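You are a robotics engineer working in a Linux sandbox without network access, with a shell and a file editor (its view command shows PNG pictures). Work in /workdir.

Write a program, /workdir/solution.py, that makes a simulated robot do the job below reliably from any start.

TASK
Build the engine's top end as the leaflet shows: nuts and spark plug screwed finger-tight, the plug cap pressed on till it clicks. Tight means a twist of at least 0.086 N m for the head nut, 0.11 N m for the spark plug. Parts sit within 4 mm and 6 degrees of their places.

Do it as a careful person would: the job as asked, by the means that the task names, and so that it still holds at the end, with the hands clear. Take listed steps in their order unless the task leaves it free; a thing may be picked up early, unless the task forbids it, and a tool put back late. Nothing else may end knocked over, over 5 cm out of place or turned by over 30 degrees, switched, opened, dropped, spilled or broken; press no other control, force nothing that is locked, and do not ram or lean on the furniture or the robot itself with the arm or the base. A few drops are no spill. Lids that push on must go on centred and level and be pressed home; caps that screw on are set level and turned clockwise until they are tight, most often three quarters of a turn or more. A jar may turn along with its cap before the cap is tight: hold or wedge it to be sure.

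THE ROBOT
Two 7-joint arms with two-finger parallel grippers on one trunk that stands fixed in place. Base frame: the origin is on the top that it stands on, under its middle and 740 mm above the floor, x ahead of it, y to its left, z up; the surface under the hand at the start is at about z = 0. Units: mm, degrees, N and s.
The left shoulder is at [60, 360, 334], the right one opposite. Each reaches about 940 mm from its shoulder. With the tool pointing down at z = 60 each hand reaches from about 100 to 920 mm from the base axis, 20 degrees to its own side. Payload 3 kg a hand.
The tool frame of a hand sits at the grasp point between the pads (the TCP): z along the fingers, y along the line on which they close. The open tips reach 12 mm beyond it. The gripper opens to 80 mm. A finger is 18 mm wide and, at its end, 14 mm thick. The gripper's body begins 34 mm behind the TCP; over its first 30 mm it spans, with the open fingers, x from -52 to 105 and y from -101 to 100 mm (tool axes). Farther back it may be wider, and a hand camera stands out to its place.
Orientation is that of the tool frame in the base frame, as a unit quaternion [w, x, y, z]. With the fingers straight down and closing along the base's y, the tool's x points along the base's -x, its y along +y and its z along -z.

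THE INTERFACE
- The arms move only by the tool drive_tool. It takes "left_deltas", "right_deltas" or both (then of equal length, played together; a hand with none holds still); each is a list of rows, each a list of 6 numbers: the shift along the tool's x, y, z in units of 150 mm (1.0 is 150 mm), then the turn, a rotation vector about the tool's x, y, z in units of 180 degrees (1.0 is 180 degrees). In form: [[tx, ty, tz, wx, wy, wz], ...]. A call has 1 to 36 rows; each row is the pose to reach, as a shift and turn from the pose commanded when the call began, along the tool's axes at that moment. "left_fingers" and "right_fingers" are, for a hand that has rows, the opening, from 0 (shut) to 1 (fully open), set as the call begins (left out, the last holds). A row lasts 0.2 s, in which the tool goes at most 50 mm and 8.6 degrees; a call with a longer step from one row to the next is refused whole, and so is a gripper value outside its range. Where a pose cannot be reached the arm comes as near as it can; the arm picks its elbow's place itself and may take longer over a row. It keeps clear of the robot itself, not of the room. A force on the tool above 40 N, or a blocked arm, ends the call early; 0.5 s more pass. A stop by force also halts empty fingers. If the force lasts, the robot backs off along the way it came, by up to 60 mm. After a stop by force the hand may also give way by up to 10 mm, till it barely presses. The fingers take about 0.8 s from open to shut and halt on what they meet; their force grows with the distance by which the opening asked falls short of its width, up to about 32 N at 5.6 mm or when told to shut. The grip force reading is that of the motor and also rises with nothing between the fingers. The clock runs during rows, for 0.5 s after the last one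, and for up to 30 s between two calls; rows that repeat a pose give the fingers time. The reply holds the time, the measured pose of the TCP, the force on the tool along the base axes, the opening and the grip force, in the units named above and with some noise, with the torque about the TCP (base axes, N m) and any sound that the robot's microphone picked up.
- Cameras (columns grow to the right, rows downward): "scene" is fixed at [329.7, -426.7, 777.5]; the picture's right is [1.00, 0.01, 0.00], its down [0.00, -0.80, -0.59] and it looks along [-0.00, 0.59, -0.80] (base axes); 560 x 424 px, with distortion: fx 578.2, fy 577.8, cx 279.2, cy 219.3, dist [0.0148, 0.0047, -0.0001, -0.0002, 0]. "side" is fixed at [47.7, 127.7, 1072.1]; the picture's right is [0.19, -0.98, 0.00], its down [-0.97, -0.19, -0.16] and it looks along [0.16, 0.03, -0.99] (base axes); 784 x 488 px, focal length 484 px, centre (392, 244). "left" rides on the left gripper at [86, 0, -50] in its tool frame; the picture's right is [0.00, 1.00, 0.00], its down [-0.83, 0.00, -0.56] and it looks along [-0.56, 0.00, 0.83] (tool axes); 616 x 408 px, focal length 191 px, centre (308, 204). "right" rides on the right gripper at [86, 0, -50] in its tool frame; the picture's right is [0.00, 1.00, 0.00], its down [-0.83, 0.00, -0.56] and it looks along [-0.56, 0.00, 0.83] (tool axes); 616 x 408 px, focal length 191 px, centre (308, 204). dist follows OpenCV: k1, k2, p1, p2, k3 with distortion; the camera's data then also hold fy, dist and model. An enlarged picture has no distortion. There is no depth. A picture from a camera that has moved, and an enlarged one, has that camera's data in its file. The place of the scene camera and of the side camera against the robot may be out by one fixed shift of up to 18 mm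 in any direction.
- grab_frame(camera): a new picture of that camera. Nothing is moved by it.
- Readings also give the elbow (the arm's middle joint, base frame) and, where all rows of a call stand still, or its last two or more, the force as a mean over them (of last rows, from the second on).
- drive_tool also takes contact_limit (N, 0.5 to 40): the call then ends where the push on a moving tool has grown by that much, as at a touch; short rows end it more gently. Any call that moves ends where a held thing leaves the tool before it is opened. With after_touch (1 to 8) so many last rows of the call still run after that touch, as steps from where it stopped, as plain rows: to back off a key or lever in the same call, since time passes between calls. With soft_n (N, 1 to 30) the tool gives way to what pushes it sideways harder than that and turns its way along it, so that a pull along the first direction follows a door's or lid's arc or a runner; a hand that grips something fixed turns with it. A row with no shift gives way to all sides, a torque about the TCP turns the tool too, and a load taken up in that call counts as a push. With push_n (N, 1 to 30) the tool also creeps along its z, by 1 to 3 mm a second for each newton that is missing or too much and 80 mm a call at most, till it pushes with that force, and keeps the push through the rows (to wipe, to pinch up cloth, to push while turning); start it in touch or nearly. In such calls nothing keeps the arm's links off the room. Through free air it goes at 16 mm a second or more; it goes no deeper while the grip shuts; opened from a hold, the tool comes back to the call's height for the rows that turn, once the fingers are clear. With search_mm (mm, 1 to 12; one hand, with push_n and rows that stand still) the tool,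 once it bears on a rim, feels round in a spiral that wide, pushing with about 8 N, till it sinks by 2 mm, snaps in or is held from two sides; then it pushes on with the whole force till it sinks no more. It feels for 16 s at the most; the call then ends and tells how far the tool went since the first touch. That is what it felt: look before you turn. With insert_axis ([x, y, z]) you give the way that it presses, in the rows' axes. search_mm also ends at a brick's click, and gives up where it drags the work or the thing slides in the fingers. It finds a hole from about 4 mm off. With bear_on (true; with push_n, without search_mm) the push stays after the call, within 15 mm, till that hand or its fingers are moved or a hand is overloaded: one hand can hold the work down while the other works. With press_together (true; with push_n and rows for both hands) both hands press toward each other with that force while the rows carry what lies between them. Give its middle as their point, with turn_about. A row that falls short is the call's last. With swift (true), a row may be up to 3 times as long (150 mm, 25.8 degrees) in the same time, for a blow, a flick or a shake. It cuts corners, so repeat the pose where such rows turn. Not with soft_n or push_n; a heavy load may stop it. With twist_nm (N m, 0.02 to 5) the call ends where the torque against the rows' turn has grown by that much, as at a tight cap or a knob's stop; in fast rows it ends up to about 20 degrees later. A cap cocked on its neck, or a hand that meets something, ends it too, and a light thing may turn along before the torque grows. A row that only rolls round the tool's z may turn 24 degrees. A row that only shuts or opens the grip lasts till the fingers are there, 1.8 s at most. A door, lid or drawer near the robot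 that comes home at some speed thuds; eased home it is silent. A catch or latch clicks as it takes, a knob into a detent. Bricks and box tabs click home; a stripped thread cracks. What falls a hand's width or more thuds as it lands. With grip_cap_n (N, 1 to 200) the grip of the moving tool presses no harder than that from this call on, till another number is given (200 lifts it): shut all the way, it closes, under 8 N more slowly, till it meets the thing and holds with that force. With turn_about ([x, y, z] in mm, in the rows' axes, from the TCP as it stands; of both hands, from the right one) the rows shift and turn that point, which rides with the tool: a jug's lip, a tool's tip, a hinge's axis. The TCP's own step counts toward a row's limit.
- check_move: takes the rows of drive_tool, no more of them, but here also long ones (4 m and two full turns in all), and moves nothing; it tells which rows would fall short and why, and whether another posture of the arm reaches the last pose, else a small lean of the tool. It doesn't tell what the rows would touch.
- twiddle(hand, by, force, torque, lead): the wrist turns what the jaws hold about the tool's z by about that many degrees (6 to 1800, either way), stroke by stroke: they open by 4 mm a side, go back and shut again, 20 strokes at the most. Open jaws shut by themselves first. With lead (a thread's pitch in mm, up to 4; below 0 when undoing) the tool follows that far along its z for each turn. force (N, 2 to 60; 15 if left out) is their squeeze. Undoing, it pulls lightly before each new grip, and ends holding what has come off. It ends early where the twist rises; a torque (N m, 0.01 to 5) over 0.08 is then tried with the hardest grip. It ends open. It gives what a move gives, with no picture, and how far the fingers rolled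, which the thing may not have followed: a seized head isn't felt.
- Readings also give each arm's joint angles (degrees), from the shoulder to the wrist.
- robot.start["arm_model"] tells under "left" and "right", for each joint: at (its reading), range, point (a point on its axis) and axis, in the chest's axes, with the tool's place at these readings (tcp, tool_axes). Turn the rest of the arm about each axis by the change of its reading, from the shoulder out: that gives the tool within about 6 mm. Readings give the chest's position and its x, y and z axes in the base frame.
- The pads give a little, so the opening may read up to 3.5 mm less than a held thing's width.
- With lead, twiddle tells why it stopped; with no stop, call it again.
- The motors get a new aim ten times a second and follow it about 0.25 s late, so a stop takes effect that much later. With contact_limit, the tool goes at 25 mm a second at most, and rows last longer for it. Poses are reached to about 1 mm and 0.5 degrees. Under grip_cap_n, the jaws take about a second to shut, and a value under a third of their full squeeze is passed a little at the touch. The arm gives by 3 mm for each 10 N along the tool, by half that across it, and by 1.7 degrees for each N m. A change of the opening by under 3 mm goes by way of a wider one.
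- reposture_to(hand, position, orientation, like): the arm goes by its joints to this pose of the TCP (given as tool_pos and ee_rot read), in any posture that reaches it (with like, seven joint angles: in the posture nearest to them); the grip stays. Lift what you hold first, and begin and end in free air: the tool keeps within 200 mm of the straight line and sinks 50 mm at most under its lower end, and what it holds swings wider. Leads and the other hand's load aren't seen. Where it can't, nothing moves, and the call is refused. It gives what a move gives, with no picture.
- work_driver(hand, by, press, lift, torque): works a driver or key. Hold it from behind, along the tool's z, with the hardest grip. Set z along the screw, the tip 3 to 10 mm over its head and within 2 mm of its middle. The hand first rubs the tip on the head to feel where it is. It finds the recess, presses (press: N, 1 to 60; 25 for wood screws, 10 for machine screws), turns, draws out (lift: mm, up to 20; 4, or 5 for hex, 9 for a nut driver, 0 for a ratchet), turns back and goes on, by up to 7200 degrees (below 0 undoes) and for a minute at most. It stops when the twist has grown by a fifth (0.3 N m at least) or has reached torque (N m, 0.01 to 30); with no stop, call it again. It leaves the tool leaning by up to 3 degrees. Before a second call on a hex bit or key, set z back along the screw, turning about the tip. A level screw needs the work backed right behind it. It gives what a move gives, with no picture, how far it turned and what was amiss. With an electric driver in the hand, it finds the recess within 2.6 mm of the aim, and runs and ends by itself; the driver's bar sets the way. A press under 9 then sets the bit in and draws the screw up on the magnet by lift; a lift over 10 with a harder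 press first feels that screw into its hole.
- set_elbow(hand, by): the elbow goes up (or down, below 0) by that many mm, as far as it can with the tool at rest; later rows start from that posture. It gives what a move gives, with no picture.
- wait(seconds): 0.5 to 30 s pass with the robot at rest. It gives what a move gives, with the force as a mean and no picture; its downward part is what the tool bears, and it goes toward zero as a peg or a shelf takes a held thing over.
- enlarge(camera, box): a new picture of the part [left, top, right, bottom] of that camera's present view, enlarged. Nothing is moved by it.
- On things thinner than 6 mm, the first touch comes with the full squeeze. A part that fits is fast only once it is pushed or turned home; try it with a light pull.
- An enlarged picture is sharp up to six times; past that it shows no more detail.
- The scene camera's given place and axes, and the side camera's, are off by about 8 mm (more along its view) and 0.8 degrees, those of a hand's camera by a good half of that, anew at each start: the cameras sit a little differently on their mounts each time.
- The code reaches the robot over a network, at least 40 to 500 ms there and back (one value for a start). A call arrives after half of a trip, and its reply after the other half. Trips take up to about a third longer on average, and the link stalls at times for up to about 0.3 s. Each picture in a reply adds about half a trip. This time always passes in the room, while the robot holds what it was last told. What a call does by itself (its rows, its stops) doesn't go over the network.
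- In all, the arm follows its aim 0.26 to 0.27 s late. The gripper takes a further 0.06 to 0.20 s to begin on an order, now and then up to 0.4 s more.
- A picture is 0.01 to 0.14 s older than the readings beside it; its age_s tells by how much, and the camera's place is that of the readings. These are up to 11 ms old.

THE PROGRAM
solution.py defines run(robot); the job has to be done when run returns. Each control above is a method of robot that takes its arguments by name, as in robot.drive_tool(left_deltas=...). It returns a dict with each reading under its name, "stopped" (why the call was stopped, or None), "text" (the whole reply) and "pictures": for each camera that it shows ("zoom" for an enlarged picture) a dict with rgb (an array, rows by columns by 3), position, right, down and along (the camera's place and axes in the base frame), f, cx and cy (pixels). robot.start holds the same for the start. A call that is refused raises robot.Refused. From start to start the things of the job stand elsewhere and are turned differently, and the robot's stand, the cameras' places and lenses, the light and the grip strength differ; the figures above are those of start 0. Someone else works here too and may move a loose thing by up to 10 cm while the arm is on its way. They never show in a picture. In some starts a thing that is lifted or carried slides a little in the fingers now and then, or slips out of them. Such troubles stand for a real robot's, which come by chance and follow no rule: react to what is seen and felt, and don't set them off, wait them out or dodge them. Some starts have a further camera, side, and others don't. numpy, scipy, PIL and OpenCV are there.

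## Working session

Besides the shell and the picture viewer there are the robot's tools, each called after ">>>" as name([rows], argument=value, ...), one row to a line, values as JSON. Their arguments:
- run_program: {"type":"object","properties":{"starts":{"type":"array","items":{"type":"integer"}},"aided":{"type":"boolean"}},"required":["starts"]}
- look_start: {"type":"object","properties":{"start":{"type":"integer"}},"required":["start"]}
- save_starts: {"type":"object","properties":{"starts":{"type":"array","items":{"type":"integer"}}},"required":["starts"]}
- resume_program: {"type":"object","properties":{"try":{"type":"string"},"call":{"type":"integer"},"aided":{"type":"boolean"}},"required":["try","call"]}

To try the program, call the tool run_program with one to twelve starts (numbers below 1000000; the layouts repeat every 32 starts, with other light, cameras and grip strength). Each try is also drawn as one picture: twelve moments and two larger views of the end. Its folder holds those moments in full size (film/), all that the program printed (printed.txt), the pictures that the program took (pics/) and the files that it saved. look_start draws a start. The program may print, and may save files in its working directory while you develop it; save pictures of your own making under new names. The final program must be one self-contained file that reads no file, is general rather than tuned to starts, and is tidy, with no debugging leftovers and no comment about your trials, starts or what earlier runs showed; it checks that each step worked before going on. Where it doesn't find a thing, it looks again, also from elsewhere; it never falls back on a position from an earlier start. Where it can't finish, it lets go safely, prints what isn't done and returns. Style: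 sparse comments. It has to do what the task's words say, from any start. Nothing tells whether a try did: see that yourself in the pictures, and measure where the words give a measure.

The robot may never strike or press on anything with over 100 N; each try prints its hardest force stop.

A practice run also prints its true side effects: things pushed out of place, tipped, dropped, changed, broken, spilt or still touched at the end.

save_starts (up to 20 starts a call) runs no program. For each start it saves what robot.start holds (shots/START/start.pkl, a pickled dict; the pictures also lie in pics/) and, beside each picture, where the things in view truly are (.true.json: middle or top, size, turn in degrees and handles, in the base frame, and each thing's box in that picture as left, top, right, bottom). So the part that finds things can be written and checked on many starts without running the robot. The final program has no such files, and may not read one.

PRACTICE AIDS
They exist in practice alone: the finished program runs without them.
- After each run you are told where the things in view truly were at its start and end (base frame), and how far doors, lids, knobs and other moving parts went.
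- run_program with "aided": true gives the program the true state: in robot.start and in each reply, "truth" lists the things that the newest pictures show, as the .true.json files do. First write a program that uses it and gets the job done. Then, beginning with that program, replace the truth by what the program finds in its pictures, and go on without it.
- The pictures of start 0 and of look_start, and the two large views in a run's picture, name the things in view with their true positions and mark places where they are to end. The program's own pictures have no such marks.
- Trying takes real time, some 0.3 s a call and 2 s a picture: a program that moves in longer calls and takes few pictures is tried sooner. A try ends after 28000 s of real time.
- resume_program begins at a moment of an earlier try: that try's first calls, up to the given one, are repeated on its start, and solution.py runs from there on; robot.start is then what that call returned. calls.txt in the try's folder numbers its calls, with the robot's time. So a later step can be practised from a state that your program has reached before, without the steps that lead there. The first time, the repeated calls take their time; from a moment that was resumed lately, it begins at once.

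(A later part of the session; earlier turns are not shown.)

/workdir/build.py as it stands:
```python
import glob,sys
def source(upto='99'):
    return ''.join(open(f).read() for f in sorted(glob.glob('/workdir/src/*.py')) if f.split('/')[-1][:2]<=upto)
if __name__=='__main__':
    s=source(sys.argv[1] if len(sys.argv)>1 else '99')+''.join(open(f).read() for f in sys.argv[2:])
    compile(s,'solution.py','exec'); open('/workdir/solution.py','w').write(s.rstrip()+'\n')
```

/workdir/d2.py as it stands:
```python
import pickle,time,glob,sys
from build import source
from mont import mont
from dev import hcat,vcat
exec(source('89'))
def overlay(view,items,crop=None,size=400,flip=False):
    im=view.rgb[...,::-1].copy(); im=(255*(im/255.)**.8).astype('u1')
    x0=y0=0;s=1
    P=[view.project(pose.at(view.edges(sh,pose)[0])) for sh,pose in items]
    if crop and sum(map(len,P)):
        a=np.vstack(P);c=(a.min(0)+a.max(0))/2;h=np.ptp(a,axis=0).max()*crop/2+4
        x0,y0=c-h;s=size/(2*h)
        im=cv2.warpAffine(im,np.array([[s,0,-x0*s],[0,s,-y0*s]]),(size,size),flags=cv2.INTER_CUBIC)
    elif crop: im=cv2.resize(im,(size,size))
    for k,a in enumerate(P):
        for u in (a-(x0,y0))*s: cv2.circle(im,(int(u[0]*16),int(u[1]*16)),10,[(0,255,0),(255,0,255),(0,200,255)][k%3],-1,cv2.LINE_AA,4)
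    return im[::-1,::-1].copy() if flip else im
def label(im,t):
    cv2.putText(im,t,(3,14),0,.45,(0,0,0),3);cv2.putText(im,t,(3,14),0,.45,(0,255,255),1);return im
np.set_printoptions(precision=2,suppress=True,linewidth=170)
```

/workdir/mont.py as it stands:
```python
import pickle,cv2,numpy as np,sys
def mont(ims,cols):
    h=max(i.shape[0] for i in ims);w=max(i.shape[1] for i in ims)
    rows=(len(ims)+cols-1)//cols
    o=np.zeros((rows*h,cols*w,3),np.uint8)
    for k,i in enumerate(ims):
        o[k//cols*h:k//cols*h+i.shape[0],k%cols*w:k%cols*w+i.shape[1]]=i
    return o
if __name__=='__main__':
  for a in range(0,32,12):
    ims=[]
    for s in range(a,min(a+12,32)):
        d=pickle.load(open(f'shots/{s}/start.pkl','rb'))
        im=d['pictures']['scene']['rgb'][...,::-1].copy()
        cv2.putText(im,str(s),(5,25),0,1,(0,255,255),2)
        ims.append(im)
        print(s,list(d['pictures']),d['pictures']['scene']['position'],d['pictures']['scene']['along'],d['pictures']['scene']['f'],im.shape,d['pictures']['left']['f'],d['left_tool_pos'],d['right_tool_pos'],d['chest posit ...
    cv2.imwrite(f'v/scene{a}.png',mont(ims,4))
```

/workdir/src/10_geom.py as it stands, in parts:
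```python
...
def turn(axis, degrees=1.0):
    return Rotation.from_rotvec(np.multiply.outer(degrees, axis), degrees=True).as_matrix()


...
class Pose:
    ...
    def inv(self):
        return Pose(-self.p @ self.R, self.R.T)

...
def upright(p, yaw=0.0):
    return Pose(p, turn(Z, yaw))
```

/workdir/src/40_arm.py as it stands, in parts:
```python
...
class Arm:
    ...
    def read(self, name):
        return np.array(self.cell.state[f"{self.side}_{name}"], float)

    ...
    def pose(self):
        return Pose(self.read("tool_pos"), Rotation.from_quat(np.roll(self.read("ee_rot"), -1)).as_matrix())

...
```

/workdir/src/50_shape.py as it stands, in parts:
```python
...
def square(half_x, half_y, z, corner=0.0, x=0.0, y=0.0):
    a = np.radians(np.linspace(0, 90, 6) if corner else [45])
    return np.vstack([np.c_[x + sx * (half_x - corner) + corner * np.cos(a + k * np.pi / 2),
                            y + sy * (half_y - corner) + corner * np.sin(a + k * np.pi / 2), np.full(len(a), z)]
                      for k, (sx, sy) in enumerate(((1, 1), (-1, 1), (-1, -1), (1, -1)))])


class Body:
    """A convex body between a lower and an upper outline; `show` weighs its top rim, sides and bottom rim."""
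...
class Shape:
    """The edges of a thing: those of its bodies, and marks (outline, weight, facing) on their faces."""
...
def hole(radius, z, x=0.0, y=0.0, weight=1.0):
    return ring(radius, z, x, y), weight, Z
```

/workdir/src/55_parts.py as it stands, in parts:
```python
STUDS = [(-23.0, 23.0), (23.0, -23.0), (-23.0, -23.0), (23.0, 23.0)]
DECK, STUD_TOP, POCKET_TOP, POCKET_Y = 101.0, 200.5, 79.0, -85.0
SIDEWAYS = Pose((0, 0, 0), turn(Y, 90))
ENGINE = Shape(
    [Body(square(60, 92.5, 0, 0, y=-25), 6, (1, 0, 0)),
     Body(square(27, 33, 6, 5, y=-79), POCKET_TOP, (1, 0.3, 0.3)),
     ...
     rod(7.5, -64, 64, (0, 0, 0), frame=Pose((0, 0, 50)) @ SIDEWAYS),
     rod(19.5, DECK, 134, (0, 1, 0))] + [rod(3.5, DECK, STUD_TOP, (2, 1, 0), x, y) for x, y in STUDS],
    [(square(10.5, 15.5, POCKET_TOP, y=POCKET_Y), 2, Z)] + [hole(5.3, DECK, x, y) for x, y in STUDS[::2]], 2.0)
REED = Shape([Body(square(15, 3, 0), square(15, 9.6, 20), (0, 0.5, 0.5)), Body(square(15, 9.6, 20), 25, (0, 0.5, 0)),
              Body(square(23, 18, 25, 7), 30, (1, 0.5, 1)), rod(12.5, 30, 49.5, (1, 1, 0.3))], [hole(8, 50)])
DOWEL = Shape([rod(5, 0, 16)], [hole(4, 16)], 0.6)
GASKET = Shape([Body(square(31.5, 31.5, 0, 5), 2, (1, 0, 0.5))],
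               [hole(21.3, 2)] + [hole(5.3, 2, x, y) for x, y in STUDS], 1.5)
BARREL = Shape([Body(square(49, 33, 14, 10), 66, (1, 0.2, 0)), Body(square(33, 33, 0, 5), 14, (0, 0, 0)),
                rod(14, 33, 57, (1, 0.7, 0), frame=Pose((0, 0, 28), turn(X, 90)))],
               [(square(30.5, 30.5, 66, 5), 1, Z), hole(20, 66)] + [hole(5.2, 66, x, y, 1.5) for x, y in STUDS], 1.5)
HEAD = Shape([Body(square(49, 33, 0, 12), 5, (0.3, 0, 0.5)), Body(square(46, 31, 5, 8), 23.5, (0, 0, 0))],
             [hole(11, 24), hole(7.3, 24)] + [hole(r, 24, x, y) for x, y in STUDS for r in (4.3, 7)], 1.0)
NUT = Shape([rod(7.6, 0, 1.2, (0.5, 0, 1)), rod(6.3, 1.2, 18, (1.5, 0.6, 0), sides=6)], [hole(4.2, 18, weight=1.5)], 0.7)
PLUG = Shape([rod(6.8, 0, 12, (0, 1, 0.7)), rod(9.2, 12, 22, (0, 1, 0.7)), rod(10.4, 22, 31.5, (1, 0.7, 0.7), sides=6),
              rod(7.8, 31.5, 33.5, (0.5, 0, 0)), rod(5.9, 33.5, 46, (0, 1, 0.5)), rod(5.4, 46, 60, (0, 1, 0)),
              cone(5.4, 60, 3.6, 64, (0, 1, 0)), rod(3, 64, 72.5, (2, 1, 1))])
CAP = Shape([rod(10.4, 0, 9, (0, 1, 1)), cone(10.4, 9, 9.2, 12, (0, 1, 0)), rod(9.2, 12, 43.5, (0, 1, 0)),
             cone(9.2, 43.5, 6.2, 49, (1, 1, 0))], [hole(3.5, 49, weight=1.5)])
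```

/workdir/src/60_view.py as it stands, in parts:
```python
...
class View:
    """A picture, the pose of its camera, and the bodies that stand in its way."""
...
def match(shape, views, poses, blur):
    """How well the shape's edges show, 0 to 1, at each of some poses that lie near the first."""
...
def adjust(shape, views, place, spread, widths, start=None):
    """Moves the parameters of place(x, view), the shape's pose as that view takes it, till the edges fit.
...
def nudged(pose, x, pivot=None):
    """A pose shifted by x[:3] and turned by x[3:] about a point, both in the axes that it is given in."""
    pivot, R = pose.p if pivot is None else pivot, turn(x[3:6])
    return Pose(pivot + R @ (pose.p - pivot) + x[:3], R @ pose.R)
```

View /workdir/v/a.png

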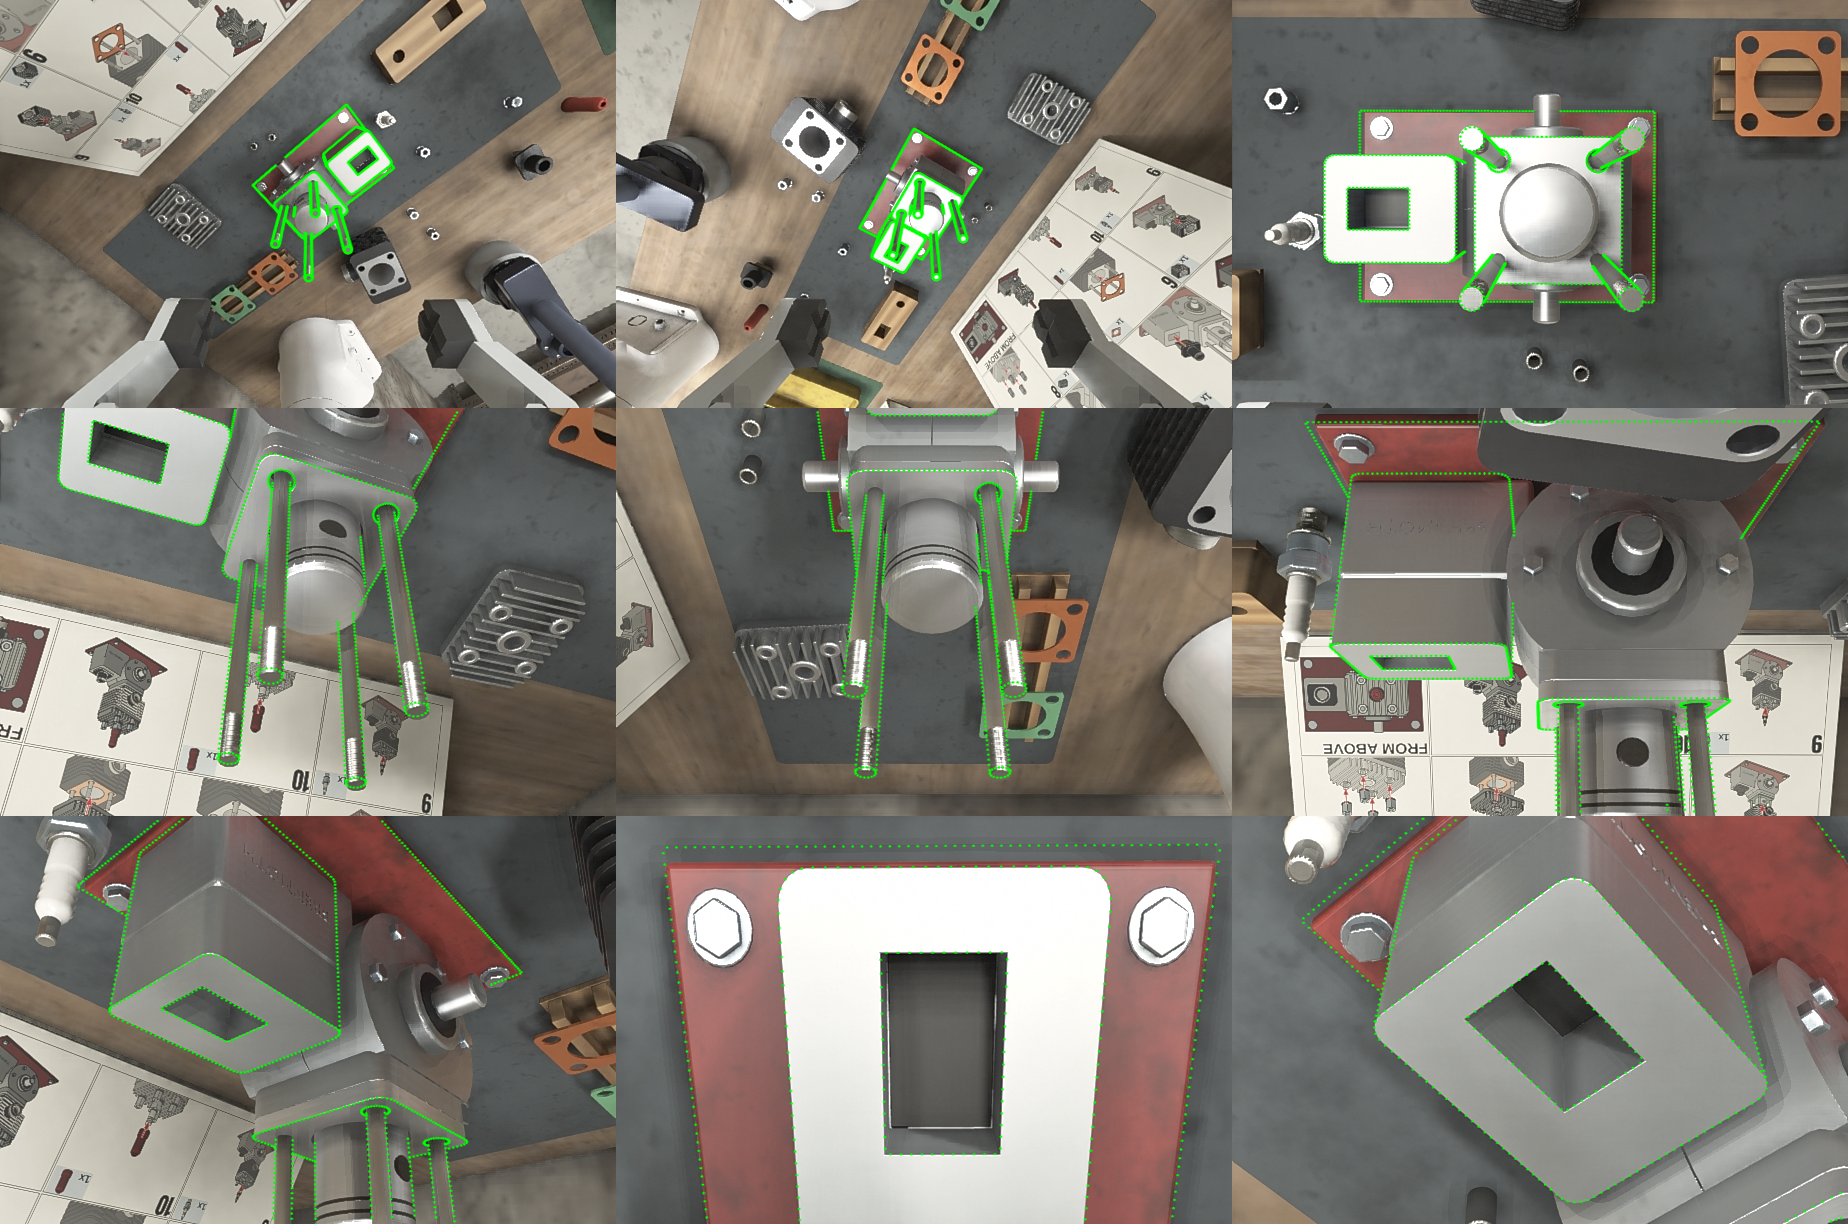

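```bash
cd /workdir; cat >> d2.py <<'E'
def tune(make,params,score,steps=(.8,.4,.2,.1)):
    p=dict(params);best=score(make(**p))
    for s in steps:
        for k in p:
            for d in (1,-1):
                for _ in range(6):
                    q=dict(p);q[k]=round(q[k]+d*s,2);v=score(make(**q))
                    if v<=best:break
                    p,best=q,v
    return p,best
E
cat > t.py <<'E'
from d2 import *
def eng(px,py0,py1,pz,bx,by0,by1,bz,kx,ky,ky0,dk,dz,sr,sz,sp,cr,pr):
    S=[(-sp,sp),(sp,-sp),(-sp,-sp),(sp,sp)]
    return Shape([Body(square(px,(py1-py0)/2,0,0,y=(py0+py1)/2),pz,(1,0,1)),Body(square(bx,(by1-by0)/2,pz,5,y=(by0+by1)/2),bz,(1,.3,.3)),Body(square(dk,dk,86,6),dz,(1,0,0)),
     rod(45, -34, 34, (0, 0, 0), frame=Pose((0, 0, 50)) @ SIDEWAYS),rod(7.5, -64, 64, (0, 0, 0), frame=Pose((0, 0, 50)) @ SIDEWAYS),rod(pr,dz,134,(0,1,0))]+[rod(sr,dz,sz,(2,1,0),x,y) for x,y in S],
    [(square(kx,ky,bz,y=ky0),2,Z)]+[hole(cr,dz,x,y) for x,y in S[::2]],2.0)
P=dict(px=60,py0=-115,py1=65,pz=6,bx=27,by0=-112,by1=-46,bz=78,kx=10.5,ky=15.5,ky0=-85,dk=34,dz=100,sr=3.5,sz=199.5,sp=23,cr=5.3,pr=19.5)
D=[]
for f,c,n in (('008_start7',[-3.24,-3.64,-3.17,0.35,-0.09,-0.07],range(12)),('004_start0',[0.474,-5.595,-5.562,-0.317,-0.52,0.016],(1,3,5,7,9,13))):
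    L=pickle.load(open(f'runs/{f}/log.pkl','rb'));c=np.array(c)
    D.append([[View(L[i],Pose(c[:3],turn(c[3:]))) for i in n],c,upright((320,155,0))])
for it in range(3):
    sh=eng(**P);items=[]
    for d in D:
        W,c,E0=d
        def place(x,v): return v.pose@(v.given@Pose(c[:3]+x[:3],turn(c[3:]+x[3:6]))).inv@nudged(E0,np.r_[x[6:9],0,0,x[9]])
        x=adjust(sh,W,place,[5]*3+[1]*3+[5,5,5,2],[1.5,.8,.4,.25,.25])
        c=c+x[:6];E0=nudged(E0,np.r_[x[6:9],0,0,x[9]]);print(c,E0.p,E0.yaw);d[1:]=c,E0
        for v in W:
            v.pose=v.given@Pose(c[:3],turn(c[3:]))
            f=lambda x,v:E0+v.pose.R@np.r_[x,0]
            x=adjust(sh,[v],f,[2,2],[.8,.4,.25])
            if v.f>300: items.append((v,f(x,v)))
            if it==2: print(x,end='')
    P,b=tune(eng,P,lambda s:np.mean([match(s,[v],[T],[.5,.25,0][it])[0] for v,T in items]),[(.8,.4),(.4,.2),(.2,.1)][it]);print(P,b)
E
time python3 t.py
```

```text
[-3.34 -3.25 -3.35  0.45 -0.06 -0.11] [319.74 155.47  -0.89] 0.14678936296781306
[-0.02 -5.3  -6.49 -0.29 -0.47 -0.03] [319.74 154.74  -0.18] -0.09055072808303838
{'px': 59.6, 'py0': -114.6, 'py1': 65.4, 'pz': 5.6, 'bx': 27, 'by0': -112, 'by1': -46, 'bz': 78, 'kx': 10.5, 'ky': 15.5, 'ky0': -85, 'dk': 34, 'dz': 100, 'sr': 3.5, 'sz': 201.1, 'sp': 23, 'cr': 5.3, 'pr': 19.9} 0.6188545063246308
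[-3.43 -3.42 -3.29  0.4  -0.05 -0.09] [319.72 155.43  -0.93] 0.17645645435405366
[-0.11 -5.34 -5.85 -0.28 -0.45 -0.02] [319.71 154.82  -0.38] -0.0717421792251412
{'px': 59.6, 'py0': -114.6, 'py1': 65.2, 'pz': 5.6, 'bx': 27, 'by0': -112, 'by1': -46, 'bz': 78, 'kx': 10.5, 'ky': 15.5, 'ky0': -85, 'dk': 34, 'dz': 100, 'sr': 3.5, 'sz': 201.1, 'sp': 23, 'cr': 5.3, 'pr': 19.9} 0.6253276806512241
[-3.44 -3.42 -3.3   0.4  -0.04 -0.09] [319.72 155.43  -0.93] 0.1766775136857558
[-0.46  0.03][0.09 0.09][-0.08 -0.25][-0.    0.04][-0.11 -0.18][-0.15  0.05][ 0.21 -0.03][ 0.   -0.18][0.15 0.5 ][ 0.   -0.13][-0.13 -0.1 ][0.09 0.09][-0.1  -5.33 -5.84 -0.28 -0.46 -0.02] [319.71 154.83  -0.38] -0.0733525174196296
[ 0.19 -0.01][-0.03 -0.02][-0.06  0.08][-0.09 -0.07][0.04 0.11][ 0.   -0.04]{'px': 59.7, 'py0': -114.8, 'py1': 65.2, 'pz': 5.7, 'bx': 27, 'by0': -112, 'by1': -46, 'bz': 78, 'kx': 10.5, 'ky': 15.5, 'ky0': -85, 'dk': 34, 'dz': 100, 'sr': 3.4, 'sz': 201.0, 'sp': 23, 'cr': 5.3, 'pr': 19.8} 0.6263715603231774
real	0m30.692s
user	0m30.753s
sys	0m0.132s
```

```bash
cd /workdir; python3 - <<'E'
s=open('src/55_parts.py').read()
s=s.replace("101.0, 200.5, 79.0, -85.0","100.0, 201.0, 78.0, -85.0").replace("square(60, 92.5, 0, 0, y=-25), 6, (1, 0, 0)","square(59.8, 90, 0, 0, y=-24.9), 5.8, (1, 0, 0.5)").replace("rod(19.5, DECK","rod(19.8, DECK").replace("rod(3.5, DECK","rod(3.4, DECK")
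open('src/55_parts.py','w').write(s)
E
cat > t.py <<'E'
from d2 import *
L=pickle.load(open('runs/008_start7/log.pkl','rb'))
c=np.array([-3.44,-3.42,-3.3,0.4,-0.04,-0.09])
V=[View(p,Pose(c[:3],turn(c[3:]))) for p in L]
ims=[]
for sh,T,n in ((GASKET,upright((245,400,18)),(12,13,14)),(BARREL,upright((162,161,0),167)@Pose((0,12,0)),(15,4,3)),(HEAD,upright((412,339,0),4),(16,17,6)),(REED,upright((148,-117,0)),(18,19,20,21)),(NUT,upright((180,56,0),54),(22,23)),(PLUG,upright((334,13,0),68),(24,25,26,27)),(CAP,upright((174,-208,0)),(28,29,30)),(DOWEL,upright((414,148,0)),(5,7))):
    W=[V[i] for i in n]
    x=adjust(sh,W,lambda x,v:nudged(T,x),[3,3,3,.01,.01,5],[1.5,.8,.4,.25,.2]);F=nudged(T,x)
    print(x,[match(sh,[v],[F],0).round(2)[0] for v in W])
    for v in W:
        f=lambda x,v:F+v.pose.R@np.r_[x,0]
        x=adjust(sh,[v],f,[2,2],[.4,.25]);print('   ',x,match(sh,[v],[f(x,v)],0),end='')
        ims.append(overlay(v,[(sh,f(x,v))],1.15,310,True))
    print()
cv2.imwrite('v/a.png',mont(ims,6))
E
python3 t.py
```

```text
[-0.16  0.24 -1.21  0.   -0.    0.09] [np.float64(0.54), np.float64(0.54), np.float64(0.72)]
    [-0.26 -0.05] [0.72]    [ 0.24 -0.14] [0.73]    [0.01 0.05] [0.72]
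[-0.26  0.27 -1.11 -0.    0.    0.17] [np.float64(0.6), np.float64(0.58), np.float64(0.6)]
    [0.04 0.01] [0.6]    [-0.17 -0.26] [0.58]    [-0.04 -0.14] [0.61]
[-0.7  -0.25 -0.88  0.   -0.    0.07] [np.float64(0.66), np.float64(0.4), np.float64(0.35)]
    [-0.11 -0.04] [0.67]    [-0.38  0.27] [0.45]    [ 0.21 -0.43] [0.4]
[-0.71  0.33 -1.5  -0.    0.    0.04] [np.float64(0.45), np.float64(0.32), np.float64(0.38), np.float64(0.38)]
    [-0.19  0.01] [0.56]    [0.09 0.18] [0.49]    [0.08 0.04] [0.38]    [-0.14 -0.1 ] [0.42]
[ 0.03  0.77 -0.9  -0.    0.    1.52] [np.float64(0.32), np.float64(0.42)]
    [-0.28 -0.41] [0.37]    [0.18 0.13] [0.51]
[-0.48  0.24 -0.41 -0.   -0.    0.01] [np.float64(0.52), np.float64(0.36), np.float64(0.31), np.float64(0.34)]
    [-0.02 -0.1 ] [0.55]    [-0.14 -0.07] [0.37]    [0.   0.13] [0.31]    [ 0.08 -0.1 ] [0.35]
[ 0.22  0.8  -0.67  0.    0.   -0.29] [np.float64(0.31), np.float64(0.72), np.float64(0.71)]
    [-0.35 -0.01] [0.51]    [-0.    0.04] [0.73]    [-0.04 -0.02] [0.72]
[ 0.09  0.39 -1.03 -0.   -0.   -0.18] [np.float64(0.52), np.float64(0.49)]
    [-0.01  0.19] [0.53]    [ 0.16 -0.07] [0.51]
```

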